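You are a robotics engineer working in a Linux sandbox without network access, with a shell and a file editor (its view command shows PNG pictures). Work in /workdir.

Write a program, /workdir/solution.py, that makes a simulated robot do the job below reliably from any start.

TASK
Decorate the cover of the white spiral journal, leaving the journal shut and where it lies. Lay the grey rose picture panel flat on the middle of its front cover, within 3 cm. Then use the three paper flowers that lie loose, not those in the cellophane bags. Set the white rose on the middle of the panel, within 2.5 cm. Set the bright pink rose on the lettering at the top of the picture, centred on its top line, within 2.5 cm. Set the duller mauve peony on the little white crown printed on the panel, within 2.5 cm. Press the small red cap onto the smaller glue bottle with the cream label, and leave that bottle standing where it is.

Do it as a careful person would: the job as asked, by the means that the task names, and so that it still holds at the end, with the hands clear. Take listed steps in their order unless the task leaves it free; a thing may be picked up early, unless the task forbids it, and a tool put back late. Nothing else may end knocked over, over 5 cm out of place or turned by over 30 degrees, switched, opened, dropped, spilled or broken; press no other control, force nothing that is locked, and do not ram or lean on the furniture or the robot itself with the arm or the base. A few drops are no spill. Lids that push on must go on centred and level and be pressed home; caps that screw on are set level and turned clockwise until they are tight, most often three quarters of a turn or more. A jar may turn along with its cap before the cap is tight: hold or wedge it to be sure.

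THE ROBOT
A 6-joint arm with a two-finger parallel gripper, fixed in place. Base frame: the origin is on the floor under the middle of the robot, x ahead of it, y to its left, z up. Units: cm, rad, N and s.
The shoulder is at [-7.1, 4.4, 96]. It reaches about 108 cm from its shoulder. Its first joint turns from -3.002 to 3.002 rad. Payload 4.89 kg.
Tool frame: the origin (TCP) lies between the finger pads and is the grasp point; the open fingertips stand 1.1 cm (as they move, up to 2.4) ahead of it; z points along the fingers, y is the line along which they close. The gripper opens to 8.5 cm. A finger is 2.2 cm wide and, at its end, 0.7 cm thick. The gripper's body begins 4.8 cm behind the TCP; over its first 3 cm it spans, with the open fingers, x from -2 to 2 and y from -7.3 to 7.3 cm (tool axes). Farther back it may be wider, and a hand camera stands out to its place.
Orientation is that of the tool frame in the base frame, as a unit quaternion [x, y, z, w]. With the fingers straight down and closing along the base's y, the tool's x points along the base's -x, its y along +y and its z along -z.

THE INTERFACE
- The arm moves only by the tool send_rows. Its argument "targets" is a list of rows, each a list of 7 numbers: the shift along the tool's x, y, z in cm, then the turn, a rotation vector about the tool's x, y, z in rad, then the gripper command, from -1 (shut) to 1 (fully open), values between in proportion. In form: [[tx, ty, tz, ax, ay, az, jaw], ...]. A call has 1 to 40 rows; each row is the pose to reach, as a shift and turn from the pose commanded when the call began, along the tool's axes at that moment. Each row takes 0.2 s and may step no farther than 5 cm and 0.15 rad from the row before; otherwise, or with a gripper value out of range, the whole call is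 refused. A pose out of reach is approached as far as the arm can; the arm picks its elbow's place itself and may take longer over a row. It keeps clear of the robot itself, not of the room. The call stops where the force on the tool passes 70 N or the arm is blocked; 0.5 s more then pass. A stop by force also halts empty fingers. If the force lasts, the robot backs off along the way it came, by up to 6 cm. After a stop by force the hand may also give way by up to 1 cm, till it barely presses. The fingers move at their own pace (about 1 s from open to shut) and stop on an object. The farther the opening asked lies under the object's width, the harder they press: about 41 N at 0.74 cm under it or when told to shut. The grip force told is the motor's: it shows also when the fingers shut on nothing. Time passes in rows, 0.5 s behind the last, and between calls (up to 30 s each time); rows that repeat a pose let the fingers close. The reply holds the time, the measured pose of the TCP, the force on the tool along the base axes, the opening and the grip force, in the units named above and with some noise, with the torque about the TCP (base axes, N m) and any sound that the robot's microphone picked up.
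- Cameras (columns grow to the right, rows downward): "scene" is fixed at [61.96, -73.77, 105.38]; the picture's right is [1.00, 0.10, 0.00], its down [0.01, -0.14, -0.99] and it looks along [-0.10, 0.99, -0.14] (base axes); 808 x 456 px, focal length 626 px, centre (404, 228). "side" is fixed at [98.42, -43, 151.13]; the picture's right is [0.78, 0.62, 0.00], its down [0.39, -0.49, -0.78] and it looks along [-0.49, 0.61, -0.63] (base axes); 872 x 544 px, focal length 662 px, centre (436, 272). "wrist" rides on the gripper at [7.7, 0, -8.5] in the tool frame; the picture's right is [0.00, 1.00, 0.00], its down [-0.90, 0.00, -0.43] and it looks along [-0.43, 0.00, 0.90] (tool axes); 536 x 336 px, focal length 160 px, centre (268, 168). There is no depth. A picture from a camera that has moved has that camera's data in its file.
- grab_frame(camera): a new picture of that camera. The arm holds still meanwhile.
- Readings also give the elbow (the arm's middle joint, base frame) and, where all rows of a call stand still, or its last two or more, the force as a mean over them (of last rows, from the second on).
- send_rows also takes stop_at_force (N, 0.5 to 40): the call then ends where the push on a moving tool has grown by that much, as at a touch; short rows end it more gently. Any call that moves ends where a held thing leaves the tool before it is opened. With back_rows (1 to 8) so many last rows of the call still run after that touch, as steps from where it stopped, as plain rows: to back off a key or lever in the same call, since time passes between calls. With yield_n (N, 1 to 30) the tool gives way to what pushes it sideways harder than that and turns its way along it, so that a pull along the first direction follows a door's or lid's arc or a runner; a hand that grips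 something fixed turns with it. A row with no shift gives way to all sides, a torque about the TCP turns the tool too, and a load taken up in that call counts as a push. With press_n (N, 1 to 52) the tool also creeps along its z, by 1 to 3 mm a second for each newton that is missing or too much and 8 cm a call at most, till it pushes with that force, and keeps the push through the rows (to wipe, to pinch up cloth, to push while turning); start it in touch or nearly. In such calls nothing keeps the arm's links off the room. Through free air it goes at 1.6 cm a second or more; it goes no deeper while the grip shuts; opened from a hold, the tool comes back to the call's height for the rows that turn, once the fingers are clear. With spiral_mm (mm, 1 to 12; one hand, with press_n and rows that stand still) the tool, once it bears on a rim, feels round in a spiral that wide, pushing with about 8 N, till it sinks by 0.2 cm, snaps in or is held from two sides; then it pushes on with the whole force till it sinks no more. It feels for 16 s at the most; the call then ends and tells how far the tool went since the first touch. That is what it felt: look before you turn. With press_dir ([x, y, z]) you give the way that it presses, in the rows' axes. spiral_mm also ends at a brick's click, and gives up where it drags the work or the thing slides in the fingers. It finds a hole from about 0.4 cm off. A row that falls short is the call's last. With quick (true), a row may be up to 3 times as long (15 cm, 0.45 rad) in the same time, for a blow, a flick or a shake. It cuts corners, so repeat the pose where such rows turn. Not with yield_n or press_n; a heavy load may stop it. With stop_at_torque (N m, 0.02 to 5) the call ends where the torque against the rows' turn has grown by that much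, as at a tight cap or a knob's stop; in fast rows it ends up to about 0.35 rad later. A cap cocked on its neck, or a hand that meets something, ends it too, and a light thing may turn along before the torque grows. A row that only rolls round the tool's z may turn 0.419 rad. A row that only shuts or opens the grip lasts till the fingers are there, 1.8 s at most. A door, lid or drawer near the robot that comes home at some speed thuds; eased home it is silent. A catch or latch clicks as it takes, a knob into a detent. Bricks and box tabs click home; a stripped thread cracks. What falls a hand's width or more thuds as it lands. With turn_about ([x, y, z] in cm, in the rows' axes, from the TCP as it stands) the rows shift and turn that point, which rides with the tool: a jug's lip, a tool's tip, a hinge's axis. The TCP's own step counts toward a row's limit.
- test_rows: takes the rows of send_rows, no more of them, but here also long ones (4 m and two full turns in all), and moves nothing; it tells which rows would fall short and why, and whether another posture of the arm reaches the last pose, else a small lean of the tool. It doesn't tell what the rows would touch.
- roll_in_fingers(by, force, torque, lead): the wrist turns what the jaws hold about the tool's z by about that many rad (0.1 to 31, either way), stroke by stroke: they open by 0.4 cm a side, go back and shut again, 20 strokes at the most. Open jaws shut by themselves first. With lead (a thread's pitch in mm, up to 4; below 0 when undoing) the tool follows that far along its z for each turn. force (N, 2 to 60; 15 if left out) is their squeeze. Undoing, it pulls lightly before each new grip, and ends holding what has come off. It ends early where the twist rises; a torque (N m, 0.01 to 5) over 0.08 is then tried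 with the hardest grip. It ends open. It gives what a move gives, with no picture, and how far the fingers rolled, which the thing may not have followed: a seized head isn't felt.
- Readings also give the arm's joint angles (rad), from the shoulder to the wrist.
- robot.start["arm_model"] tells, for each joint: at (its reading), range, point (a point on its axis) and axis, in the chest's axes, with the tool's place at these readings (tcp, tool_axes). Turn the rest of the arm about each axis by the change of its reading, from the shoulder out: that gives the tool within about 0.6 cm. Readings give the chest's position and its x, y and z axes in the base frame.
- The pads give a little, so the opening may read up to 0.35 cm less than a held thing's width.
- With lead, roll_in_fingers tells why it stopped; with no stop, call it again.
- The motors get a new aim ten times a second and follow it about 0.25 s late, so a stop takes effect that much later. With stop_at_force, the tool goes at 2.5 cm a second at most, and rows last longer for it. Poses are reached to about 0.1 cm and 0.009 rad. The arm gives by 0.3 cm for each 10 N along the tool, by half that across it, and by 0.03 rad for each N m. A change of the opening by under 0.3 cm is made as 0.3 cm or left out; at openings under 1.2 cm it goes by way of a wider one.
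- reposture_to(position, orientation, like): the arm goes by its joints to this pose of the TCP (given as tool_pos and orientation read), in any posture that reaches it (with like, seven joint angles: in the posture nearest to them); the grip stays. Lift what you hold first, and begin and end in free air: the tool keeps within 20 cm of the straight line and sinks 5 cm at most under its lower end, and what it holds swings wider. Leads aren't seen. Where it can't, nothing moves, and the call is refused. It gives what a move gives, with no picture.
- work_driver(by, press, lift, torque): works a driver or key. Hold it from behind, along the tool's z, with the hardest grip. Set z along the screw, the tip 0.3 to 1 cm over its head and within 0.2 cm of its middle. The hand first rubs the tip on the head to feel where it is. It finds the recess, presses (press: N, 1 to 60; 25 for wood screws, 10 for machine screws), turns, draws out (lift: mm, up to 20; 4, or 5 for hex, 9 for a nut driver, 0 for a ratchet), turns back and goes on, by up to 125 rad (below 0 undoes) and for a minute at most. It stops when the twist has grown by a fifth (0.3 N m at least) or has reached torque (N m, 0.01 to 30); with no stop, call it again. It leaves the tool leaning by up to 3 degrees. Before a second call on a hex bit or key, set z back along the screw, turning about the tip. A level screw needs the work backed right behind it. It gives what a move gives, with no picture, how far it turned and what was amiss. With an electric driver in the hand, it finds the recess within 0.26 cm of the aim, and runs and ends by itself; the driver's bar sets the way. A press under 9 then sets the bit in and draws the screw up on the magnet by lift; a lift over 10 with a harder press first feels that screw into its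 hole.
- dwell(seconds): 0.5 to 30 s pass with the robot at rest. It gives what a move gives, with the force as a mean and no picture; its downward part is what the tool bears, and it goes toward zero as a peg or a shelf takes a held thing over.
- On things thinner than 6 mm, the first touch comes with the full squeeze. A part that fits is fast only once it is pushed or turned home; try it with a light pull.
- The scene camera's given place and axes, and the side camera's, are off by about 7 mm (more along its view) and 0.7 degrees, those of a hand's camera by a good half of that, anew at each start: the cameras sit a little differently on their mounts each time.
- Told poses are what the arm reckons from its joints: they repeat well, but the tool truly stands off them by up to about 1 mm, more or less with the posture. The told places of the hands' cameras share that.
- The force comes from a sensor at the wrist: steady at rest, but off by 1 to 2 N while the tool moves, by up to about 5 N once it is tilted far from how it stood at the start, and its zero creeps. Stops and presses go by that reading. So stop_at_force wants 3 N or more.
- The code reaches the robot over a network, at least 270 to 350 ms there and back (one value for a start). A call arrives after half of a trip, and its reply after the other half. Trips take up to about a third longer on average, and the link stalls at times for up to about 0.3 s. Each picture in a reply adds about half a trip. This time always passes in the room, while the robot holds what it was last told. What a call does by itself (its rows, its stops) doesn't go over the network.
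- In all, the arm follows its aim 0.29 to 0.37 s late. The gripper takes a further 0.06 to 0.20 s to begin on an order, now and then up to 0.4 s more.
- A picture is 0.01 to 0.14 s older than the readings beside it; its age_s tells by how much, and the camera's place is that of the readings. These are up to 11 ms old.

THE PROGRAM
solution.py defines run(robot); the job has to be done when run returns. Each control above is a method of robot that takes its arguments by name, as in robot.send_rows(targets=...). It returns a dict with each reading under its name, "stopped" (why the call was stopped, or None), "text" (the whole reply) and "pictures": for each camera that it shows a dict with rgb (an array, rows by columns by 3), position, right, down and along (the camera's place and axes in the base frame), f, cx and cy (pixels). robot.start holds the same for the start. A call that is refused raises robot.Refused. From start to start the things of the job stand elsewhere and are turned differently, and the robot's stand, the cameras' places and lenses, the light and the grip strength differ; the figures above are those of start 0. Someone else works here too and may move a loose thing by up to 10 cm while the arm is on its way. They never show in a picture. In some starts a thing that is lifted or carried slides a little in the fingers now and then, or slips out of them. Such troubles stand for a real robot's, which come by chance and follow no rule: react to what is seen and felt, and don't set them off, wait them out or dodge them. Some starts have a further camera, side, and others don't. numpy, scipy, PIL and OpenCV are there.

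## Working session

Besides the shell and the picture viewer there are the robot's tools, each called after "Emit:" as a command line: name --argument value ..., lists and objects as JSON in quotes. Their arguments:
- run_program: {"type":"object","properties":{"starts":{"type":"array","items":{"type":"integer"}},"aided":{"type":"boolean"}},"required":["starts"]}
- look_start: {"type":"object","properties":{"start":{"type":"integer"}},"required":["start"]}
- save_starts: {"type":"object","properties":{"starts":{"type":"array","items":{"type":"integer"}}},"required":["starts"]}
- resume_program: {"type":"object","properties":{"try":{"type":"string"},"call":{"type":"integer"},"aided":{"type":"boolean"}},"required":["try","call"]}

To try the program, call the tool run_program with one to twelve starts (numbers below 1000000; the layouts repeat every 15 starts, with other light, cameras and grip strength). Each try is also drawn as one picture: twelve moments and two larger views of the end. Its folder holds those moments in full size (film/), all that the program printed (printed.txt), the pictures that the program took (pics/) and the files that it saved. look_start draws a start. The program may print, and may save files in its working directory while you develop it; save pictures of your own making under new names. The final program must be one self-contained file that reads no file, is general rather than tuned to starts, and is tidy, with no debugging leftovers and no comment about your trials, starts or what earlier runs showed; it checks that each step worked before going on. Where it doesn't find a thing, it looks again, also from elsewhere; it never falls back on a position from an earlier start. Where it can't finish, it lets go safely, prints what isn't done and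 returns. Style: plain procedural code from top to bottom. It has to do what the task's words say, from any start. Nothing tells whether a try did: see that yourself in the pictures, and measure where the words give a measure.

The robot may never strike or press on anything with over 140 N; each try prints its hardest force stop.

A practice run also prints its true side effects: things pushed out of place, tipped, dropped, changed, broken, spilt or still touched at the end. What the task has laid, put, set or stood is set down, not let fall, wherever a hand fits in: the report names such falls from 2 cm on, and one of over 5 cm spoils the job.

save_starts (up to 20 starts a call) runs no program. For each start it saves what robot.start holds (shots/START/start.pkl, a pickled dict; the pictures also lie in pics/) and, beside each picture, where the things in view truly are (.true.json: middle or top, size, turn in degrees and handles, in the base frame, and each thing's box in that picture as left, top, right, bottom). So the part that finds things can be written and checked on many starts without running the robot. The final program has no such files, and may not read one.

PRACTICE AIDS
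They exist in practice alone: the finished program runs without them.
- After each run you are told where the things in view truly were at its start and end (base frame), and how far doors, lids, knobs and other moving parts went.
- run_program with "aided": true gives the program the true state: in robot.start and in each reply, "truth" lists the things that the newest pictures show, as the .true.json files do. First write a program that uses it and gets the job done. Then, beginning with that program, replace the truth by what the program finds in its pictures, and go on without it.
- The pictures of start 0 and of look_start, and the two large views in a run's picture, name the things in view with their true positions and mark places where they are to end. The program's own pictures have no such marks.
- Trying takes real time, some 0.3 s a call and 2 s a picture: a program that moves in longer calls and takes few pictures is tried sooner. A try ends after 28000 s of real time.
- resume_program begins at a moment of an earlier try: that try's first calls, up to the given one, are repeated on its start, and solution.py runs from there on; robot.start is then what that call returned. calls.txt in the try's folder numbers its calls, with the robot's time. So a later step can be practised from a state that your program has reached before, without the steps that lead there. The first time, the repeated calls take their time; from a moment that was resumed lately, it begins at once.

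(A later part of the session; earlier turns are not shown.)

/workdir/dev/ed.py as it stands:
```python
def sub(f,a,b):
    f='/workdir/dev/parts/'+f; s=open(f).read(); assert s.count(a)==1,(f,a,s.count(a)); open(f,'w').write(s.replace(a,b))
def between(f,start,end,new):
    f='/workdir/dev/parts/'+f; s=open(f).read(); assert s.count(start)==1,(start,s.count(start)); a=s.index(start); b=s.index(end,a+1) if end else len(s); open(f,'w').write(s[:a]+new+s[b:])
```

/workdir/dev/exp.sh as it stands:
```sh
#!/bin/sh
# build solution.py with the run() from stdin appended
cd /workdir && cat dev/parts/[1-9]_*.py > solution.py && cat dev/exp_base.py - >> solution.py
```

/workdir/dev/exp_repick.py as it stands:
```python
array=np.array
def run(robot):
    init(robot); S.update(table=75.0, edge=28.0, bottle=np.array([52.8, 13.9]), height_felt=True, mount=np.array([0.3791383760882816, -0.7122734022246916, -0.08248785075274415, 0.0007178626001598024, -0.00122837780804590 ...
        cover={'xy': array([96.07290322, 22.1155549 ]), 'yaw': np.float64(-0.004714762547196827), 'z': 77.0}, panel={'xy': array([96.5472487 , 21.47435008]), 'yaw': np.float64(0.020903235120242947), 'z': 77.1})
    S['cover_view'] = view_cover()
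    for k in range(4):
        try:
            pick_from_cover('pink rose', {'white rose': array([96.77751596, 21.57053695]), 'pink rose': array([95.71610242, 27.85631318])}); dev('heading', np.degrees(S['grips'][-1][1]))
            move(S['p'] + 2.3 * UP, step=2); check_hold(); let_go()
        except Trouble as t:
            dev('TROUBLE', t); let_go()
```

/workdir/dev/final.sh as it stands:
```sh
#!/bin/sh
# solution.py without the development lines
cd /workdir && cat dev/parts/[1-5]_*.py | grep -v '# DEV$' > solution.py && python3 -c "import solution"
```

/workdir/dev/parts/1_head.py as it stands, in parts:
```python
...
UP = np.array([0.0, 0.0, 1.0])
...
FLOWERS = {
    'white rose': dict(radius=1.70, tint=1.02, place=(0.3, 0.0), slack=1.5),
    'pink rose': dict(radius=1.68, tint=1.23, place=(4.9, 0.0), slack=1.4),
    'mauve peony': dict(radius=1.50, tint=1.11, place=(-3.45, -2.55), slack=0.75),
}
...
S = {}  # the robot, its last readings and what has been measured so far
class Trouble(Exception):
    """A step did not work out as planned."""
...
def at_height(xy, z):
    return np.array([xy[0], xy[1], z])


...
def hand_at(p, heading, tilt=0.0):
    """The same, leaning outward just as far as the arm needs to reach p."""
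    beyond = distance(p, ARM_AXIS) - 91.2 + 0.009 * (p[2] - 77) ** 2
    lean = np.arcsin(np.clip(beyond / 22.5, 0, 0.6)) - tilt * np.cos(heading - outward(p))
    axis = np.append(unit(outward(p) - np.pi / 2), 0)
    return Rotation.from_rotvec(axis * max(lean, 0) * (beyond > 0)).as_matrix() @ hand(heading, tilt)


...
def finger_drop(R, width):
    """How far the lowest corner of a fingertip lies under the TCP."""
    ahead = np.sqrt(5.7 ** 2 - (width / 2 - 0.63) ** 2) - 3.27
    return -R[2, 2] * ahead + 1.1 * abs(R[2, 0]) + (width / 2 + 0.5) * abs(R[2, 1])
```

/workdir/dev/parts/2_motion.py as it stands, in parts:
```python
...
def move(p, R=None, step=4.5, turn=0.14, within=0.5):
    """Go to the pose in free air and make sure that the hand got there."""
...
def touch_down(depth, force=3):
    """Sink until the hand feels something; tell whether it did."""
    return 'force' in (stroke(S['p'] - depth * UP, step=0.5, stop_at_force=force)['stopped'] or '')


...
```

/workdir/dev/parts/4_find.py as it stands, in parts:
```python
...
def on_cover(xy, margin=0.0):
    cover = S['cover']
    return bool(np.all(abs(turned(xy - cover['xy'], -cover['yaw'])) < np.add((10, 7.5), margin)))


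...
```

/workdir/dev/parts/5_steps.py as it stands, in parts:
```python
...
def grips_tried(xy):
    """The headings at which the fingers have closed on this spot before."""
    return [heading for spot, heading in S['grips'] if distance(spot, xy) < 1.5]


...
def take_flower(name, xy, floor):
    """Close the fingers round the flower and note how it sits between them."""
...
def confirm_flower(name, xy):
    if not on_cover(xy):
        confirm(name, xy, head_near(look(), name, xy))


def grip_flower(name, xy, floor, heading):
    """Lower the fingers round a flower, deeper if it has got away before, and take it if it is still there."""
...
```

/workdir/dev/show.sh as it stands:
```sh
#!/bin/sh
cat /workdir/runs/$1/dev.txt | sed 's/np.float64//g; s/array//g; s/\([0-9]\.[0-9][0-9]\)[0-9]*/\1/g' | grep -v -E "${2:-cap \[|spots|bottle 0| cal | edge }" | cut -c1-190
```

Emit:
resume_program --try "081_start2029" --call 247 --aided true

```text
start 2029: the program ran to its end; ended at 664 s after 178 calls; force stops 0; side effects: none; picture: runs/082_start2029/film.png
truly, at the start (base frame, cm): rose picture panel middle [44.6, 53.1, 75.1], turned -90.0 degrees; front of the white journal top [96.0, 21.2, 77.0], turned -90.0 degrees; full-blown white paper rose middle [82.9, 37.5, 76.0], turned -90.0 degrees; full-blown pink paper rose middle [83.7, 40.8, 76.0], turned -90.0 degrees; back of the picture panel, along its top edge top [50.0, 53.1, 75.0], turned 90.0 degrees; paper peony middle [72.9, 37.6, 76.0], turned -90.0 degrees; lower right corner of the picture panel top [41.0, 50.3, 75.1], turned -90.0 degrees; paper glue bottle middle [52.8, 13.9, 80.6], turned 124.0 degrees; red nozzle cap middle [49.0, -5.0, 76.4], turned -90.0 degrees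; ivory paper rosebud middle [70.6, -2.6, 75.7], turned -12.0 degrees; small pale pink paper rose middle [71.6, -5.1, 75.9], turned 89.0 degrees; small pale pink paper rose middle [72.8, -2.2, 75.9], turned -120.0 degrees; tacky glue bottle middle [72.0, -28.0, 81.5], turned 85.0 degrees; pale pink paper rosebud middle [73.9, -4.2, 75.8], turned 155.0 degrees; small pale pink paper rose middle [75.0, -6.2, 75.9], turned 96.0 degrees; small pale pink paper rose middle [74.6, -1.2, 76.4], turned 119.0 degrees
truly, at the end (base frame, cm): rose picture panel middle [96.5, 21.4, 77.1], turned -89.0 degrees; front of the white journal top [96.0, 21.2, 77.0], turned -90.0 degrees; full-blown white paper rose middle [97.0, 21.5, 78.0], turned -154.0 degrees; full-blown pink paper rose middle [95.9, 27.7, 77.8], turned -155.0 degrees; back of the picture panel, along its top edge top [101.9, 21.5, 77.0], turned 91.0 degrees; paper peony middle [72.9, 37.6, 76.0], turned -90.0 degrees; lower right corner of the picture panel top [92.9, 18.5, 77.2], turned -89.0 degrees; paper glue bottle middle [52.8, 13.9, 80.6], turned 124.0 degrees; white journal cover middle [96.0, 22.0, 76.9], turned to -0.0 degrees (shut 0.0, open 180.0); first chipboard page of the white journal middle [96.0, 22.2, 76.7], turned to -0.0 degrees (shut 0.0, open 180.0); second chipboard page of the white journal middle [96.0, 22.2, 76.5], turned to -0.0 degrees (shut 0.0, open 180.0); third chipboard page of the white journal middle [96.0, 22.2, 76.3], turned to -0.0 degrees (shut 0.0, open 180.0); fourth chipboard page of the white journal middle [96.0, 22.2, 76.2], turned to -0.0 degrees (shut 0.0, open 180.0); fifth chipboard page of the white journal middle [96.0, 22.2, 76.0], turned to -0.0 degrees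 (shut 0.0, open 180.0); sixth chipboard page of the white journal middle [96.0, 22.2, 75.8], turned to -0.0 degrees (shut 0.0, open 180.0); seventh chipboard page of the white journal middle [96.0, 22.2, 75.7], turned to -0.0 degrees (shut 0.0, open 180.0)
truly, parts that move: white journal cover turns from 0 (shut) to 180 (open) degrees: -0 at the start, -0 to -0 on the way, -0 at the end; first chipboard page of the white journal turns from 0 (shut) to 180 (open) degrees: -0 at the start, -0 to -0 on the way, -0 at the end; second chipboard page of the white journal turns from 0 (shut) to 180 (open) degrees: -0 at the start, -0 to -0 on the way, -0 at the end; third chipboard page of the white journal turns from 0 (shut) to 180 (open) degrees: -0 at the start, -0 to -0 on the way, -0 at the end; fourth chipboard page of the white journal turns from 0 (shut) to 180 (open) degrees: -0 at the start, -0 to -0 on the way, -0 at the end; fifth chipboard page of the white journal turns from 0 (shut) to 180 (open) degrees: -0 at the start, -0 to -0 on the way, -0 at the end; sixth chipboard page of the white journal turns from 0 (shut) to 180 (open) degrees: -0 at the start, -0 to -0 on the way, -0 at the end; seventh chipboard page of the white journal turns from 0 (shut) to 180 (open) degrees: -0 at the start, -0 to -0 on the way, -0 at the end
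```

```bash
cd /workdir/dev; sh show.sh 082_start2029 | cut -c1-140; sh final.sh
```

```text
  435  grasp pink rose [95.54 27.77 80.  ] [0.8, -0.2, 0.2] TRUE [95.8, 27.8, 77.8] yaw -153.0 tilt 0 foot 77.0
  447    close 2.86 1.3 2.88
  450    hold pink rose [95.52 27.76 80.02] 2.88 1.1 TRUE [95.8, 27.7, 77.8] yaw -153.0 tilt 2 foot 77.0
  450 heading 17.24
  452 STOP [95.51 27.73 82.22] 2.85 0.0 stopped in row 2: the held thing left the tool; the commanded pose is now the measured one
  460    tighten
  470    LOST pink rose [95.51 27.73 82.22] 2.53 0.1 TRUE [95.8, 27.7, 77.8] yaw -154.0 tilt 0 foot 77.0
  470 TROUBLE the pink rose is not in the fingers
  479    tighten
  502  grasp pink rose [95.44 27.84 79.93] [0.8, 0.0, 0.5] TRUE [95.8, 27.7, 77.8] yaw -154.0 tilt 0 foot 77.0
  514    close 2.86 0.8 2.88
  516    hold pink rose [95.44 27.83 79.95] 2.88 1.2 TRUE [95.9, 27.7, 77.8] yaw -153.0 tilt 1 foot 77.0
  516 heading 65.24
  518 STOP [95.42 27.81 82.16] 2.85 0.1 stopped in row 2: the held thing left the tool; the commanded pose is now the measured one
  526    tighten
  536    LOST pink rose [95.44 27.81 82.18] 2.53 0.1 TRUE [95.8, 27.7, 77.8] yaw -151.0 tilt 0 foot 77.0
  536 TROUBLE the pink rose is not in the fingers
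  545    tighten
  569  grasp pink rose [95.5  27.77 79.92] [0.6, -0.2, 0.6] TRUE [95.8, 27.7, 77.8] yaw -151.0 tilt 0 foot 77.0
  581    close 2.86 0.4 2.85
  586    hold pink rose [95.48 27.78 79.98] 2.85 0.6 TRUE [95.9, 27.7, 77.8] yaw -155.0 tilt 0 foot 77.0
  586 heading -30.75
  588 STOP [95.47 27.76 82.2 ] 2.85 0.2 stopped in row 2: the held thing left the tool; the commanded pose is now the measured one
  596    tighten
  606    LOST pink rose [95.47 27.76 82.22] 2.53 0.0 TRUE [95.9, 27.7, 77.8] yaw -155.0 tilt 0 foot 77.0
  606 TROUBLE the pink rose is not in the fingers
  614    tighten
  637  grasp pink rose [95.46 27.73 79.84] [0.3, -0.3, 0.3] TRUE [95.9, 27.7, 77.8] yaw -155.0 tilt 0 foot 77.0
  649    close 2.86 1.9 2.72
  652    hold pink rose [95.47 27.73 79.87] 2.72 2.4 TRUE [95.9, 27.7, 77.8] yaw -155.0 tilt 1 foot 77.0
  652 heading -69.75
  655    hold pink rose [95.48 27.76 82.11] 2.72 2.8 TRUE [95.9, 27.7, 80.1] yaw -155.0 tilt 1 foot 79.2
```

```bash
cd /workdir/dev; python3 - <<'E'
from ed import *
between('5_steps.py','def grip_flower(','def pick_from_table','''def grip_flower(name, xy, floor, heading):
    """Lower the fingers round a flower and take it; if it has got away before, feel for the floor to grip it low."""
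    R, tries = hand_at(at_height(xy, floor + 7), heading), len(grips_tried(xy))
    p = at_height(xy - 1.8 * R[:2, 2], floor + 0.22 + finger_drop(R, 1.6 * FLOWERS[name]['radius']))
    move(p + 8 * UP, R)
    move(p + 2.2 * UP, R, step=2, within=0.15)
    confirm_flower(name, xy)
    S['grips'].append((xy, heading))
    if touch_down(S['p'][2] - p[2] + (1 if tries or on_cover(xy) else 0)):
        dev(' touched', S['p'], p)  # DEV
        if S['p'][2] > p[2] + 0.3 and tries < 3:
            move(p + 4 * UP, R, step=2)
            raise Trouble('a finger came down on the %s or beside it' % name)
        move(S['p'] + 0.42 * UP)
    confirm_flower(name, xy)
    take_flower(name, xy, floor)


''')
E
sh exp.sh < exp_repick.py
```

```text
(no output)
```

Emit:
resume_program --try "081_start2029" --call 247 --aided true

```text
start 2029: the program ran to its end; ended at 673 s after 183 calls; force stops 0; side effects: none; picture: runs/083_start2029/film.png
truly, at the start (base frame, cm): rose picture panel middle [44.6, 53.1, 75.1], turned -90.0 degrees; front of the white journal top [96.0, 21.2, 77.0], turned -90.0 degrees; full-blown white paper rose middle [82.9, 37.5, 76.0], turned -90.0 degrees; full-blown pink paper rose middle [83.7, 40.8, 76.0], turned -90.0 degrees; back of the picture panel, along its top edge top [50.0, 53.1, 75.0], turned 90.0 degrees; paper peony middle [72.9, 37.6, 76.0], turned -90.0 degrees; lower right corner of the picture panel top [41.0, 50.3, 75.1], turned -90.0 degrees; paper glue bottle middle [52.8, 13.9, 80.6], turned 124.0 degrees; red nozzle cap middle [49.0, -5.0, 76.4], turned -90.0 degrees; ivory paper rosebud middle [70.6, -2.6, 75.7], turned -12.0 degrees; small pale pink paper rose middle [71.6, -5.1, 75.9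], turned 89.0 degrees; small pale pink paper rose middle [72.8, -2.2, 75.9], turned -120.0 degrees; tacky glue bottle middle [72.0, -28.0, 81.5], turned 85.0 degrees; pale pink paper rosebud middle [73.9, -4.2, 75.8], turned 155.0 degrees; small pale pink paper rose middle [75.0, -6.2, 75.9], turned 96.0 degrees; small pale pink paper rose middle [74.6, -1.2, 76.4], turned 119.0 degrees
truly, at the end (base frame, cm): rose picture panel middle [96.5, 21.3, 77.1], turned -89.0 degrees; front of the white journal top [96.0, 21.2, 77.0], turned -90.0 degrees; full-blown white paper rose middle [97.0, 21.5, 78.0], turned -154.0 degrees; full-blown pink paper rose middle [95.8, 27.6, 77.8], turned -165.0 degrees; back of the picture panel, along its top edge top [101.9, 21.4, 77.0], turned 91.0 degrees; paper peony middle [72.9, 37.6, 76.0], turned -90.0 degrees; lower right corner of the picture panel top [92.9, 18.5, 77.2], turned -89.0 degrees; paper glue bottle middle [52.8, 13.9, 80.6], turned 124.0 degrees; white journal cover middle [96.0, 22.0, 76.9], turned to -0.0 degrees (shut 0.0, open 180.0); first chipboard page of the white journal middle [96.0, 22.2, 76.7], turned to -0.0 degrees (shut 0.0, open 180.0); second chipboard page of the white journal middle [96.0, 22.2, 76.5], turned to -0.0 degrees (shut 0.0, open 180.0); third chipboard page of the white journal middle [96.0, 22.2, 76.3], turned to -0.0 degrees (shut 0.0, open 180.0); fourth chipboard page of the white journal middle [96.0, 22.2, 76.2], turned to -0.0 degrees (shut 0.0, open 180.0); fifth chipboard page of the white journal middle [96.0, 22.2, 76.0], turned to -0.0 degrees (shut 0.0, open 180.0); sixth chipboard page of the white journal middle [96.0, 22.2, 75.8], turned to -0.0 degrees (shut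 0.0, open 180.0); seventh chipboard page of the white journal middle [96.0, 22.2, 75.7], turned to -0.0 degrees (shut 0.0, open 180.0)
truly, parts that move: white journal cover turns from 0 (shut) to 180 (open) degrees: -0 at the start, -0 to -0 on the way, -0 at the end; first chipboard page of the white journal turns from 0 (shut) to 180 (open) degrees: -0 at the start, -0 to -0 on the way, -0 at the end; second chipboard page of the white journal turns from 0 (shut) to 180 (open) degrees: -0 at the start, -0 to -0 on the way, -0 at the end; third chipboard page of the white journal turns from 0 (shut) to 180 (open) degrees: -0 at the start, -0 to -0 on the way, -0 at the end; fourth chipboard page of the white journal turns from 0 (shut) to 180 (open) degrees: -0 at the start, -0 to -0 on the way, -0 at the end; fifth chipboard page of the white journal turns from 0 (shut) to 180 (open) degrees: -0 at the start, -0 to -0 on the way, -0 at the end; sixth chipboard page of the white journal turns from 0 (shut) to 180 (open) degrees: -0 at the start, -0 to -0 on the way, -0 at the end; seventh chipboard page of the white journal turns from 0 (shut) to 180 (open) degrees: -0 at the start, -0 to -0 on the way, -0 at the end
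```

```bash
cd /workdir/dev; sh show.sh 083_start2029 | cut -c1-140; sh final.sh
```

```text
  436  touched [95.53 27.73 79.38] [95.47 27.78 79.83]
  437  grasp pink rose [95.51 27.73 79.84] [1.0, -0.1, 0.1] TRUE [95.8, 27.8, 77.8] yaw -153.0 tilt 0 foot 77.0
  449    close 2.86 2.3 2.72
  452    hold pink rose [95.52 27.73 79.84] 2.72 1.7 TRUE [95.8, 27.8, 77.9] yaw -153.0 tilt 2 foot 77.0
  452 heading 17.24
  455    hold pink rose [95.4  27.76 82.11] 2.72 2.7 TRUE [95.7, 27.8, 80.1] yaw -153.0 tilt 2 foot 79.3
  461 STOP [95.53 27.77 79.91] 2.96 0.2 stopped in row 5: the held thing left the tool; the commanded pose is now the measured one
  474  touched [95.51 27.77 79.46] [95.47 27.78 79.98]
  476  grasp pink rose [95.5  27.78 79.88] [0.7, 0.2, 0.2] TRUE [96.0, 27.5, 77.9] yaw -166.0 tilt 3 foot 77.0
  488    close 2.86 1.2 2.88
  491    hold pink rose [95.49 27.76 79.88] 2.91 1.4 TRUE [96.0, 27.6, 77.9] yaw -163.0 tilt 2 foot 77.0
  491 heading 65.24
  501    tighten
  511    LOST pink rose [95.48 27.74 82.19] 2.56 0.2 TRUE [95.9, 27.6, 77.8] yaw -162.0 tilt 0 foot 77.0
  511 TROUBLE the pink rose is not in the fingers
  520    tighten
  544  touched [95.5  27.84 79.58] [95.47 27.78 79.98]
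  545  grasp pink rose [95.51 27.83 80.05] [0.7, 0.4, 0.3] TRUE [95.9, 27.6, 77.8] yaw -162.0 tilt 0 foot 77.0
  557    close 2.86 0.7 2.88
  564    hold pink rose [95.51 27.83 80.04] 2.88 0.6 TRUE [96.0, 27.7, 77.8] yaw -164.0 tilt 1 foot 77.0
  564 heading -30.75
  574    tighten
  584    LOST pink rose [95.49 27.83 82.29] 2.56 0.1 TRUE [96.0, 27.7, 77.8] yaw -164.0 tilt 0 foot 77.0
  584 TROUBLE the pink rose is not in the fingers
  593    tighten
  616  touched [95.42 27.84 79.57] [95.47 27.78 79.95]
  617  grasp pink rose [95.43 27.84 80.03] [0.2, 0.0, -0.5] TRUE [96.0, 27.7, 77.8] yaw -164.0 tilt 0 foot 77.0
  629    close 2.86 2.7 2.75
  631    hold pink rose [95.45 27.84 80.12] 2.75 2.5 TRUE [95.8, 27.7, 77.8] yaw -165.0 tilt 3 foot 76.9
  631 heading -69.75
  633 STOP [95.47 27.8  82.32] 2.96 0.2 stopped in row 2: the held thing left the tool; the commanded pose is now the measured one
  641    tighten
  651    LOST pink rose [95.45 27.82 82.33] 2.56 0.0 TRUE [95.8, 27.6, 77.8] yaw -165.0 tilt 0 foot 77.0
  651 TROUBLE the pink rose is not in the fingers
  660    tighten
```

```bash
cd /workdir && cat dev/parts/5_steps.py
```

```text
# ---------------------------------------------------------------- searching

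def survey(shift=(0, 0, 0)):
    """Pictures of the whole table; on the way there the arm stays stretched, clear of the post on its stand."""
    views = []
    rise(100)
    fly(at_height(ARM_AXIS + 55 * unit(outward(S['p'])), DOWN_STATION[2]), 0)
    fly(DOWN_STATION, 0)
    for *p, heading, tilt in SURVEY:
        fly(np.add(p, shift, dtype=float), np.radians(heading), np.radians(tilt))
        views.append(look())
    return views


def views_round(xy):
    """Two pictures, turned against each other, of the table round a place."""
    views = []
    for turn in (-0.8, 0.8):
        p = at_height(xy, S['table'] + 25)
        p[:2] -= max(distance(p, ARM_AXIS) - 88, 0) * unit(outward(p))
        travel(p, outward(p) + turn)
        views.append(look())
    return views


def search(what, find, near=None):
    """Look for a thing: in the survey or round its last place, then anew over the whole table."""
    found = find(S['survey'] if near is None else views_round(near))
    for shift in ((0, 0, 0), (4, -6, -3)):
        if found is None:
            found = find(survey(shift))
    if found is None:
        raise Trouble('%s is nowhere to be seen' % what)
    return found


def confirm(name, xy, seen):
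    """Break off if a close view misses a thing, unless a new search has since found it on the same spot."""
    if not seen and all(distance(xy, spot) > 1 for spot in S['missed']):
        S['missed'].append(xy)
        raise Trouble('the %s is no longer where it was seen' % name)


def study_table():
    """Calibrate the camera and find the things that stay where they are."""
    grip(FULL_OPEN)
    S['survey'] = survey()
    S['table'] = rough_table_height(S['survey'])
    S['pairs'] = pair_features(S['survey'])
    calibrate()
    S['cover'] = search('the white journal', find_cover)
    S['cover'] = find_cover([view_cover()]) or S['cover']
    S['edge'] = search("the table's edge", lambda views: find_table_edge(views, (50, 50)))
    S['bottle'] = find_bottle(S['survey'])


def view_cover():
    """A picture from straight above the journal, always from the same place."""
    cover = S['cover']
    heading = cover['yaw'] - np.copysign(1.7, wrapped(outward(cover['xy']) - cover['yaw']))
    p = at_height(cover['xy'] + 5.5 * unit(heading), cover['z'] + 16)
    grip(FULL_OPEN)
    travel(p, heading)
    move(p, hand_at(p, heading), within=0.1)
    return look()


# ---------------------------------------------------------------- the panel

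def slide_panel(panel, goal, goal_yaw, ahead=0.0, longest=LONG_SLIDE):
    """Press two fingertips down so far ahead of the panel's middle and draw it toward a pose.

    It turns only while it slides. Tells where it should be now.
    """
    length = min(distance(panel['xy'], goal), longest)
    goal = panel['xy'] + length * unit(direction(panel['xy'], goal))
    turn = np.clip(wrapped(goal_yaw - panel['yaw']) / 0.7, -0.07 * length, 0.07 * length)
    spot = panel['xy'] + [ahead, 0]
    heading = (outward(spot) if distance(spot, ARM_AXIS) > 85 else 0) - turn / 2
    R = hand_at(at_height(np.maximum(spot, goal), panel['z']), heading)
    touch = at_height(spot - 2.3 * R[:2, 2], panel['z'] + finger_drop(R, 4))
    grip(4)
    travel(touch + 7 * UP, heading)
    move(touch + 2.4 * UP, R)
    if not touch_down(3.7):
        raise Trouble('the fingers did not meet the panel')
    dev(' touch', S['p'], 'expected', touch.round(2), truth('panel'))  # DEV
    top = S['p'][2] - finger_drop(R, 4)
    if panel['xy'][0] <= S['edge'] + BARE_STRIP:  # if it has been moved, it could be drawn off the table
        now = find_panel([look()], top, panel['xy'], 2, 0.35, panel['yaw'] + np.array([-0.15, 0, 0.15]), 0.4)
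        if now is None or distance(now['xy'], panel['xy']) > 1.5:
            move(S['p'] + 3 * UP)
            return panel['xy']
    if not S['height_felt']:
        S['height_felt'] = True
        calibrate(top - PANEL_THICKNESS)
        S['cover']['z'] = S['table'] + COVER_HEIGHT
    stroke(S['p'], press_n=4)
    end = goal + turned(S['p'][:2] - panel['xy'], turn)
    stroke(at_height(end, S['p'][2]), about('z', turn) @ S['R'], max(length / 28, 0.2), 0.06,
           press_n=4, press_dir=(-S['R'][2]).tolist())
    dev(' slid', goal.round(1), round(turn, 2), S['p'], S['reply']['contact_force'], S['reply']['stopped'], truth('panel'), truth('card'))  # DEV
    move(S['p'] + 3 * UP)
    return goal


def panel_from_above(near):
    """Look at the panel on the table from close by; search if it isn't there."""
    z = S['table'] + PANEL_THICKNESS
    travel(at_height(near + [6, 0], z + 19), 0)
    return find_panel([look()], z, near, 12) or search('the panel', lambda views: find_panel(views, z), near)


def clear_lane():
    """The y of a lane from the table's front to the journal that passes left of the bottle."""
    return max(S['cover']['xy'][1] + 4, -np.inf if S['bottle'] is None else S['bottle'][1] + 13)


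def bring_panel_to_edge(near):
    """Slide the panel until its lower end juts out over the table's edge."""
    for _ in range(24):
        panel = panel_from_above(near)
        (x, y), askew = panel['xy'], abs(panel['yaw'])
        S['last_seen']['panel'] = panel['xy']
        goal = np.array([S['edge'] + PANEL_HALF_LENGTH - OVERHANG, np.clip(y, *PINCH_LANE)])
        way = distance(panel['xy'], goal)
        if abs(goal[0] - x) < 0.6 and abs(goal[1] - y) < 1.5 and askew < 0.2:
            return panel
        if x > S['edge'] + BARE_STRIP:  # off the bare table, short strokes keep the fingers on the panel
            near = slide_panel(panel, [S['edge'] + 18, max(y, clear_lane())], 0, 1, SHORT_SLIDE)
        elif askew > 0.17 + 0.02 * way:  # a detour gives it room to turn
            near = slide_panel(panel, [S['edge'] + 11, PINCH_LANE[0] + (2 if y < PINCH_LANE[0] - 5 else -12)], 0)
        else:
            near = slide_panel(panel, goal, 0, 3 if way < LONG_SLIDE + 2 else 0)
    raise Trouble("the panel would not come to the table's edge")


def carry_panel(panel):
    """Pinch the jutting end, carry the panel to the cover and let it slide off the lower finger."""
    cover, R, slope = S['cover'], level_hand(PINCH_HEADING), np.radians(25)
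    middle, axis = at_height(panel['xy'], S['table'] + 0.15), at_height(unit(panel['yaw']), 0)
    pinch = middle + axis * (S['edge'] - 1.3 - middle[0]) / axis[0] - 2.4 * R[:, 2]
    retreat = -7 * R[:, 2]
    grip(3)
    change_posture(level=True)
    move(pinch + retreat + 20 * UP, R)
    move(pinch + retreat, R)
    move(pinch, R, step=2, within=0.15)
    grip(0)
    take('panel', 3, retreat)
    move(pinch + UP, R, step=1)
    goal, lane, high = cover_goal() + 0.7 * unit(cover['yaw']), clear_lane(), cover['z'] + 5.5
    route = [(middle + [3, 0, 0], S['table'] + 6, panel['yaw'], 2),
             ((S['edge'] + 22, lane), S['table'] + 6.5, -0.5, 3),
             ((goal[0] - 15, lane), high, -0.5, 3),
             (goal - [6, 0], high, cover['yaw'], 3),
             (goal, high, cover['yaw'], 3),
             (goal, cover['z'] + 0.2 + PANEL_HALF_LENGTH * np.sin(slope), cover['yaw'], 1)]
    for xy, z, yaw, step in route:
        tilt = about('z', yaw) @ about('y', slope) @ about('z', -panel['yaw'])
        move(at_height(xy, z) - tilt @ (middle - pinch), tilt @ R, step, 0.08, 0.3)
        check_hold()
    for opening in range(1, 8):
        release(opening)
    touch_down(3)
    move(S['p'] + 0.3 * UP)
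    move(S['p'] - 6 * at_height(unit(cover['yaw']), 0), step=0.5)
    change_posture(level=False)


def cover_goal():
    """The middle of the cover's face, which lies a little away from the spiral."""
    return S['cover']['xy'] + turned([0, -0.5], S['cover']['yaw'])


def panel_on_cover():
    """The panel if it lies on the cover, or leans on it with its top well over the front edge; else None."""
    view, cover = view_cover(), S['cover']
    S['cover_view'] = view
    panel = (find_panel([view], cover['z'] + PANEL_THICKNESS, cover['xy'], 9, 0.6)
             or find_panel([view], cover['z'] - 0.7, cover['xy'] - [12, 0], 5, 0.6, least=0.55))
    return panel if panel and on_cover(panel['xy'], (4.3, 0)) else None


def centre_panel(panel):
    """Slide the panel on the cover until it lies on the middle, straightening it on the way."""
    goal, yaw = cover_goal(), S['cover']['yaw']
    S['done'].discard('panel')
    for k in range(10):
        if panel is None:
            raise Trouble('the panel is not on the cover')
        if not on_cover(panel['xy'], -1.5):
            slide_panel(panel, goal, yaw, 5, SHORT_SLIDE)
        elif k in (0, 2) and abs(wrapped(panel['yaw'] - yaw)) > 0.25 and S['taken'] == {'panel'}:
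            slide_panel(panel, goal - [3.5, 0], yaw, 0, SHORT_SLIDE)  # a detour gives it room to turn
        elif distance(panel['xy'], goal) > 1.3 + 0.1 * k:
            slide_panel(panel, goal, yaw, 0, SHORT_SLIDE)
        else:
            S['panel'] = panel
            S['done'].add('panel')
            return
        panel = panel_on_cover()
    raise Trouble('the panel lies off the middle of the cover')


def lay_panel():
    """Lay the panel on the middle of the cover."""
    panel = panel_on_cover() if 'panel' in S['taken'] else None
    if panel is None:
        z = S['table'] + PANEL_THICKNESS
        near = search('the panel', lambda views: find_panel(views, z), S['last_seen'].get('panel'))['xy']
        carry_panel(bring_panel_to_edge(near))
        panel = panel_on_cover()
    centre_panel(panel)
    S['bare_panel'] = S['cover_view'], S['panel']


# ---------------------------------------------------------------- the flowers

def clutter_in_view(view, grid):
    """How much each point of the grid stands out from the bare ground round the flower in its middle."""
    pale, middle = blurred(paleness(sample(view, grid)[0]), 1), len(grid) // 2
    solid = cv2.morphologyEx(pale, cv2.MORPH_OPEN, np.ones((7, 7)))
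    bare = np.percentile(solid, 25) + 20
    head = np.median(pale[middle - 7:middle + 8, middle - 7:middle + 8])
    return np.clip((solid - bare) / max(0.6 * head - bare, 10), 0, 1)


def grips_tried(xy):
    """The headings at which the fingers have closed on this spot before."""
    return [heading for spot, heading in S['grips'] if distance(spot, xy) < 1.5]


def free_heading(xy, radius, clutter_at):
    """A heading, not yet tried here, at which the open fingers come down clear of the flower's neighbours."""
    clutter = blurred(clutter_at(plane(xy, 5, S['table'] + 0.7, 0.1)), 2)
    tips = plane([0, radius + 1.2], (1.4, 0.8), 0, 0.2)[..., :2].reshape(-1, 2)

    def cost(heading):
        cells = np.round(turned(np.vstack([tips, -tips]), heading) / 0.1).astype(int) + 50
        repeats = sum(np.cos(heading - old) ** 8 for old in grips_tried(xy))
        return clutter[cells[:, 0], cells[:, 1]].mean() + 0.03 * abs(heading - outward(xy)) + 0.08 * repeats

    return min(outward(xy) + np.radians(np.arange(-90, 91, 3)), key=cost)


def close_gently(width):
    """Close the fingers step by step until the petals just push back; a deeper squeeze would crush them."""
    grip(width)
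    felt = pushes_back(1.2)
    while not felt and S['width'] > 2:
        grip(S['width'] - GRIP_STEP)
        dev('   close %.2f' % S['width'], S['reply']['grip_force'], S['reply']['gripper_width'])  # DEV
        felt = pushes_back()


def take_flower(name, xy, floor):
    """Close the fingers round the flower and note how it sits between them."""
    radius = FLOWERS[name]['radius']
    dev(' grasp', name, S['p'], S['reply']['contact_force'], truth(name))  # DEV
    close_gently(2 * radius - 0.18)
    take(name, 2 * radius + 0.8, 3 * UP)
    S['held']['foot'] = S['R'].T @ (at_height(xy, floor) - S['p'])


def confirm_flower(name, xy):
    if not on_cover(xy):
        confirm(name, xy, head_near(look(), name, xy))


def grip_flower(name, xy, floor, heading):
    """Lower the fingers round a flower and take it; if it has got away before, feel for the floor to grip it low."""
    R, tries = hand_at(at_height(xy, floor + 7), heading), len(grips_tried(xy))
    p = at_height(xy - 1.8 * R[:2, 2], floor + 0.22 + finger_drop(R, 1.6 * FLOWERS[name]['radius']))
    move(p + 8 * UP, R)
    move(p + 2.2 * UP, R, step=2, within=0.15)
    confirm_flower(name, xy)
    S['grips'].append((xy, heading))
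    if touch_down(S['p'][2] - p[2] + (1 if tries or on_cover(xy) else 0)):
        dev(' touched', S['p'], p)  # DEV
        if S['p'][2] > p[2] + 0.3 and tries < 3:
            move(p + 4 * UP, R, step=2)
            raise Trouble('a finger came down on the %s or beside it' % name)
        move(S['p'] + 0.42 * UP)
    confirm_flower(name, xy)
    take_flower(name, xy, floor)


def pick_from_table(name):
    """Take up a flower that lies on the table; tell whether it lay face down."""
    xy = S['last_seen'][name] = search('the ' + name, lambda views: find_flower(views, name), S['last_seen'].get(name))
    radius, floor = FLOWERS[name]['radius'], S['table'] + MAT_HEIGHT * (xy[0] > S['edge'] + BARE_STRIP)
    grip(2 * radius + 1.5)
    travel(at_height(xy + 4 * unit(outward(xy)), floor + 15), outward(xy))
    view = look()
    confirm(name, xy, head_near(view, name, xy))
    grip_flower(name, xy, floor, free_heading(xy, radius, lambda grid: clutter_in_view(view, grid)))
    return face_down(view, xy, floor)


def pick_from_cover(name, spots):
    """Take up a flower that lies wrongly on the cover; tell whether it lay face down."""
    xy, radius, floor = spots[name], FLOWERS[name]['radius'], S['panel']['z']

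    def neighbours(grid):
        near = [np.linalg.norm(grid[..., :2] - spots[other], axis=2) < 1.9 for other in spots if other != name]
        return np.any([np.zeros(grid.shape[:2]), *near], 0)

    heading = free_heading(xy, radius, neighbours)
    grip(2 * radius + 1.9)
    travel(at_height(xy, floor + 11), heading)
    grip_flower(name, xy, floor, heading)
    return face_down(S['cover_view'], xy, floor)


def set_flower(name, goal, floor):
    """Carry the flower just high enough to clear the others and open the fingers close above its place."""
    held, high = S['held'], S['panel']['z'] + 5.2
    play = 0.5 if distance(goal, ARM_AXIS) < 90 else 0
    heading = outward(goal) + np.clip(wrapped(direction(held['R'][:, 0], [0, 0]) - outward(goal)), -play, play)
    R = hand_at(at_height(goal, floor + 5), heading)
    lean = np.linalg.norm((R @ held['R'][2])[:2])
    p = at_height(goal, floor + 0.35 + FLOWERS[name]['radius'] * lean) - R @ held['foot']
    p[2] = max(p[2], floor + 0.3 + finger_drop(R, S['width']))
    for target, turn, step in ((at_height(S['p'], high), S['R'], 2), (at_height(p, high + 0.5), R, 3), (p, R, 1)):
        move(target, turn, step, within=0.2)
        check_hold()
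    release(held['opening'])
    move(S['p'] + 3 * UP, step=1.5)


def turn_flower_over(name):
    """Set the flower on the bare table, grip it anew with a leaning hand and swing the hand far over."""
    xy = np.array([S['edge'] + 12, PINCH_LANE[0]])
    set_flower(name, xy, S['table'])
    S['swing'] *= -1  # a stem may be in the way on one side
    heading = outward(xy) + S['swing'] * np.pi / 2
    before, after = (hand(heading, np.radians(tilt)) for tilt in (45, -76))
    p = at_height(xy, S['table'] + 0.3) - before @ FINGER_CORNER
    grip(2 * FLOWERS[name]['radius'] + 1.5)
    move(p + 7 * UP, before)
    move(p, before, step=2, within=0.15)
    take_flower(name, xy, S['table'])
    S['held']['height'] = 4
    p = at_height(xy - 2 * after[:2, 2], S['table'] + 3.3)
    for target, turn in ((S['p'] + 1.5 * UP, before), (p, after)):
        move(target, turn, step=1, within=0.15)
        check_hold()
    release(6)
    dev(' turned', truth(name))  # DEV
    move(S['p'] + 7 * UP, step=2)
    move(S['p'], hand(heading))


def flowers_on_cover():
    """Where the flowers that have been taken up lie on the cover now, by name."""
    panel = panel_on_cover()
    if panel is None or 'panel' not in S['done'] or distance(panel['xy'], S['panel']['xy']) > 0.5:
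        centre_panel(panel)
    (bare_view, then), now = S['bare_panel'], S['panel']
    grid = plane(S['cover']['xy'], (9.7, 7.2), S['cover']['z'] + 0.8, 0.1, S['cover']['yaw'])
    source, covered = grid.copy(), on_panel(grid, now)
    source[covered, :2] = then['xy'] + turned(grid[covered, :2] - now['xy'], then['yaw'] - now['yaw'])
    old, seen = sample(bare_view, source)
    names = [name for name in FLOWERS if name in S['taken']]
    spots = find_changes(grid, old, sample(S['cover_view'], grid)[0], seen & (covered | ~on_panel(grid, then)),
                         len(names))
    misses = np.reshape([distance(spot, goal_of(name)) for name in names for spot in spots], (len(names), len(spots)))
    return {names[i]: spots[j] for i, j in zip(*optimize.linear_sum_assignment(np.sqrt(misses)))}


def goal_of(name):
    return S['panel']['xy'] + turned(FLOWERS[name]['place'], S['panel']['yaw'])


def lies_in_place(name, spots):
    return (name in spots and distance(spots[name], goal_of(name)) < FLOWERS[name]['slack']
            and not face_down(S['cover_view'], spots[name], S['panel']['z']))


def place_flowers(names):
    """Set these flowers face up on their places on the panel, until one look shows them all there."""
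    for _ in range(6):
        spots = flowers_on_cover()
        wrong = [name for name in names if not lies_in_place(name, spots)]
        S['done'] = (S['done'] | set(names)) - set(wrong)
        dev(' goals', {n: (spots[n] - goal_of(n)).round(2).tolist() for n in spots}, wrong)  # DEV
        if not wrong:
            return
        name = wrong[0]
        if pick_from_cover(name, spots) if name in spots else pick_from_table(name):
            turn_flower_over(name)
        else:
            set_flower(name, goal_of(name), S['panel']['z'])
    raise Trouble('the %s has not been seen on its place' % name)


# ---------------------------------------------------------------- the cap

def two_views(xy, height, heading):
    """Two pictures from above a place, the second one at this heading."""
    views = []
    for turn in (np.copysign(1.4, wrapped(outward(xy) - heading)), 0):
        travel(at_height(xy, S['table'] + height), heading + turn)
        views.append(look())
    return views


def heading_for_cap(xy, bottle):
    """A heading that keeps the camera on the side away from the bottle."""
    heading = direction(xy, bottle) if distance(xy, bottle) < 16 else outward(xy)
    return outward(xy) + np.clip(wrapped(heading - outward(xy)), -WRIST_ROLL, WRIST_ROLL)


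def cap_from_above(bottle):
    """Find the cap on the table and look at it from close by."""
    z = S['table'] + 0.9
    xy = search('the red cap', lambda views: find_cap(views, z), S['last_seen'].get('cap'))['xy']
    S['last_seen']['cap'] = xy
    grip(4)
    cap = find_cap(two_views(xy, 15.5, heading_for_cap(xy, bottle)), z)
    dev(' cap at', cap, truth('cap'))  # DEV
    if cap is None or distance(cap['xy'], xy) > 2:
        raise Trouble('the cap is no longer where it was seen')
    return cap


def confirm_cap(cap):
    spots = red_spots(between_fingers(look()), S['table'] + (0.5 if cap['lying'] else 0.9))
    dev('   spots', cap['xy'].round(2), [(s['p'].round(2).tolist(), round(float(s['length']), 2)) for s in spots])  # DEV
    confirm('cap', cap['xy'], any(distance(s['p'], cap['xy']) < 0.8 for s in spots))


def pinch_cap(cap, heading, tilt):
    """Take the cap near its wide end with the lowest corners of the tilted fingertips, and lift it just clear."""
    R = hand(heading, tilt)
    spot = cap['xy'] + cap['lying'] * CAP_PINCH * np.cos(heading - cap['heading']) * unit(heading)
    p = at_height(spot, S['table']) - R @ FINGER_CORNER
    travel(at_height(p, S['table'] + 15.5), heading, tilt)
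    move(p + 3 * UP, R, step=2, within=0.1)
    confirm_cap(cap)
    touch_down(3.3)
    move(S['p'] + 0.17 * UP)
    grip(1.8)
    grip(0.9)
    take('cap', 4, 4 * UP, 0)
    move(S['p'] + 0.7 * UP)


def put_cap_down():
    check_hold()
    touch_down(2.2)
    dev(' set', S['p'], S['reply']['contact_force'], finger_drop(S['R'], 1.3), truth('cap'))  # DEV
    move(S['p'] + 0.15 * UP)
    for opening in (S['reply']['gripper_width'] + 0.5, 4):
        release(opening)
    move(S['p'] + 4 * UP, step=1.5)
    dev(' left', truth('cap'))  # DEV


def shift_cap(cap, bottle):
    """Bring the cap low over the table to a bare place beside the bottle, crosswise to the arm."""
    def awkward(h):
        return abs(wrapped(h - outward(xy))) > WRIST_ROLL or distance(xy - 12 * unit(h), ARM_AXIS) < 26

    xy, tilt = cap['xy'], np.radians(28)
    heading = min(cap['heading'] + np.arange(4) * np.pi / 2,
                  key=lambda h: (awkward(h), abs(wrapped(h - direction(xy, bottle)))))
    pinch_cap(cap, heading, tilt)
    y = bottle[1] + np.copysign(CAP_ROOM + 3, xy[1] - bottle[1])
    x = max(S['edge'] + 16, ARM_AXIS[0] + np.sqrt(max(40 ** 2 - y ** 2, 0)))
    aside, place = (np.array([ahead, y, S['p'][2]]) for ahead in (max(S['p'][0], x - 4), x))
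    roll = wrapped(heading - outward(xy))
    crosswise = min(wrapped(heading - cap['heading'] + np.array([-0.5, 0.5]) * np.pi),
                    key=lambda r: (abs(r) > WRIST_ROLL, abs(r - roll)))
    fly(aside, outward(aside) + roll, tilt, step=1.5)
    fly(place, outward(place) + crosswise, tilt, step=1.5)
    put_cap_down()


def stand_cap_up(cap):
    """Grip the lying cap with the hand leaning over its tip, and swing the hand over."""
    tilt = np.radians(45)
    pinch_cap(cap, cap['heading'], tilt)
    move(S['p'], hand(cap['heading'], tilt - CAP_LYING_TILT))
    put_cap_down()


def pick_cap(bottle):
    """Take the cap by its top; if it has fallen over or into a tight spot, put that right first."""
    for _ in range(6):
        cap = cap_from_above(bottle)
        xy, gap, radius = cap['xy'], distance(cap['xy'], bottle), distance(cap['xy'], ARM_AXIS)
        crosswise = abs(np.cos(cap['heading'] - outward(xy))) < 0.4
        if not cap['lying'] and gap > 5 and radius > 30:
            break
        if cap['lying'] and crosswise and gap > CAP_ROOM and radius > 36 and 10 < xy[0] - S['edge'] < 28:
            stand_cap_up(cap)
        else:
            shift_cap(cap, bottle)
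    else:
        raise Trouble('the cap would not stand up')
    for height in (3.5, 0):
        move(at_height(xy, S['table'] + CAP_HEIGHT + height), hand(heading_for_cap(xy, bottle)), step=2, within=0.08)
        confirm_cap(cap)
    grip(1.7)
    grip(0)
    take('cap', 4, 4 * UP, NOZZLE_HEIGHT + 7.5)


def measure_bottle(xy):
    """The bottle's axis, from three pictures taken round it."""
    for _ in range(3):
        views = []
        for turn in (-1.3, 1.3, 0):
            travel(at_height(xy, S['table'] + NOZZLE_HEIGHT + 7.5), outward(xy) + turn)
            views.append(between_fingers(look()))
        near = find_bottle(views, xy, 14, 0.2)
        if near is None:
            break
        if distance(near, xy) < 1.5:
            near, miss = crossing([v['eye'][:2] for v in views], [unit(bottle_bearing(v, near)) for v in views])
            dev(' bottle axis', near.round(2), round(miss, 3), truth('bottle'))  # DEV
            if miss < 0.15:
                S['last_seen']['bottle'] = near
                return near
        xy = S['last_seen']['bottle'] = near
    raise Trouble('the bottle is no longer where it was seen')


def lower_cap(axis):
    """Lower the cap over the nozzle; tell whether it went on."""
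    move(at_height(axis, S['table'] + NOZZLE_HEIGHT + CAP_HEIGHT + 1.5), hand(outward(axis)), step=1.5, within=0.06)
    check_hold()
    if find_bottle([between_fingers(look())], axis, 0.8, 0.1, 0.06) is None:
        return False
    touched = touch_down(S['p'][2] - S['table'] - CAPPED_HEIGHT + 1, 4)
    dev(' cap touch', S['p'], S['reply']['contact_force'], 'snap' in S['reply']['text'], truth('cap'))  # DEV
    return touched and S['p'][2] < S['table'] + CAPPED_HEIGHT + 1.3


def press_until_snap(forces):
    for force in forces:
        reply = stroke(S['p'], press_n=force)
        dev(' cap press', S['p'], reply['contact_force'], reply['gripper_width'], 'snap' in reply['text'])  # DEV
        if 'snap' in reply['text']:
            return True
    return False


def push_cap_on(bottle):
    """Put the held cap on the nozzle and press it home, if need be with the shut fingertips."""
    for k in range(3):
        rise(S['table'] + NOZZLE_HEIGHT + (7.5 if k else CAP_HEIGHT + 1.5), step=2)
        check_hold()
        if k:
            bottle = measure_bottle(bottle)
        if lower_cap(bottle):
            break
    else:
        raise Trouble('the cap would not go over the nozzle')
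    snapped = 'snap' in S['reply']['text']
    snapped |= press_until_snap([10] if snapped else [10, 18])
    release(3)
    move(S['p'] + 4 * UP, step=2)
    if not snapped:
        grip(0)
        touch_down(3, 4)
        press_until_snap([20, 32, 45])
        move(S['p'] + 2 * UP)
    return bottle


def cap_sits_on(bottle):
    z = S['table'] + CAPPED_HEIGHT - 1.8
    grip(FULL_OPEN)
    cap = find_cap(two_views(bottle, CAPPED_HEIGHT + 11, outward(bottle)), z)
    dev(' capped', cap, truth('cap'), truth('bottle'))  # DEV
    return cap is not None and distance(cap['xy'], bottle) < 1 and abs(cap['z'] - z) < 1.2


def cap_bottle():
    """Press the red cap onto the small bottle."""
    bottle = S['last_seen']['bottle'] = search('the small glue bottle', find_bottle, S['last_seen'].get('bottle'))
    if not ('cap' in S['taken'] and cap_sits_on(bottle)):
        grip(4)
        bottle = measure_bottle(bottle)
        pick_cap(bottle)
        if not cap_sits_on(push_cap_on(bottle)):
            raise Trouble('the cap is not on the bottle')
    S['done'].add('cap')


# ---------------------------------------------------------------- the job

def let_go():
    """Put back what is still in the fingers and bring the hand into free air."""
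    held, S['held'] = S['held'], None
    if held and holding():
        rise(S['table'] + held['height'])
        move(at_height(held['p'], S['p'][2]), held['R'], step=3)
        move(held['p'] + 0.1 * UP, held['R'], step=1)
        S['last_seen'][held['name']] = held['p'][:2]
    if held and distance(S['p'], held['p']) < 3:
        grip(held['opening'])
        move(S['p'] + held['retreat'], step=2)
    change_posture(level=False)


def attempt(step, *arguments):
    """Try a step a few times; tell whether it worked."""
    for _ in range(10):
        try:
            let_go()
            step(*arguments)
            return True
        except (Trouble, S['robot'].Refused) as trouble:
            print('Trouble: %s' % trouble)
            dev('TROUBLE', trouble)  # DEV
    return False


def withdraw():
    rise(S['table'] + 25)


def run(robot):
    S.clear()
    S.update(robot=robot, width=FULL_OPEN, level=False, held=None, mount=np.zeros(6), height_felt=False,
             swing=-1, last_seen={}, missed=[], grips=[], taken=set(), done=set())
    note(robot.start)
    if attempt(study_table):
        panel_laid = attempt(lay_panel)
        for flower in FLOWERS if panel_laid else ():
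            attempt(place_flowers, [name for name in FLOWERS if name == flower or name in S['done']])
        attempt(cap_bottle)
        if panel_laid:  # a last look shows whether everything still lies on the cover
            attempt(place_flowers, [name for name in FLOWERS if name in S['done']])
        attempt(withdraw)
    missing = [name for name in ('panel', *FLOWERS, 'cap') if name not in S['done']]
    print('Not done: ' + ', '.join(missing) if missing else 'All done.')
```

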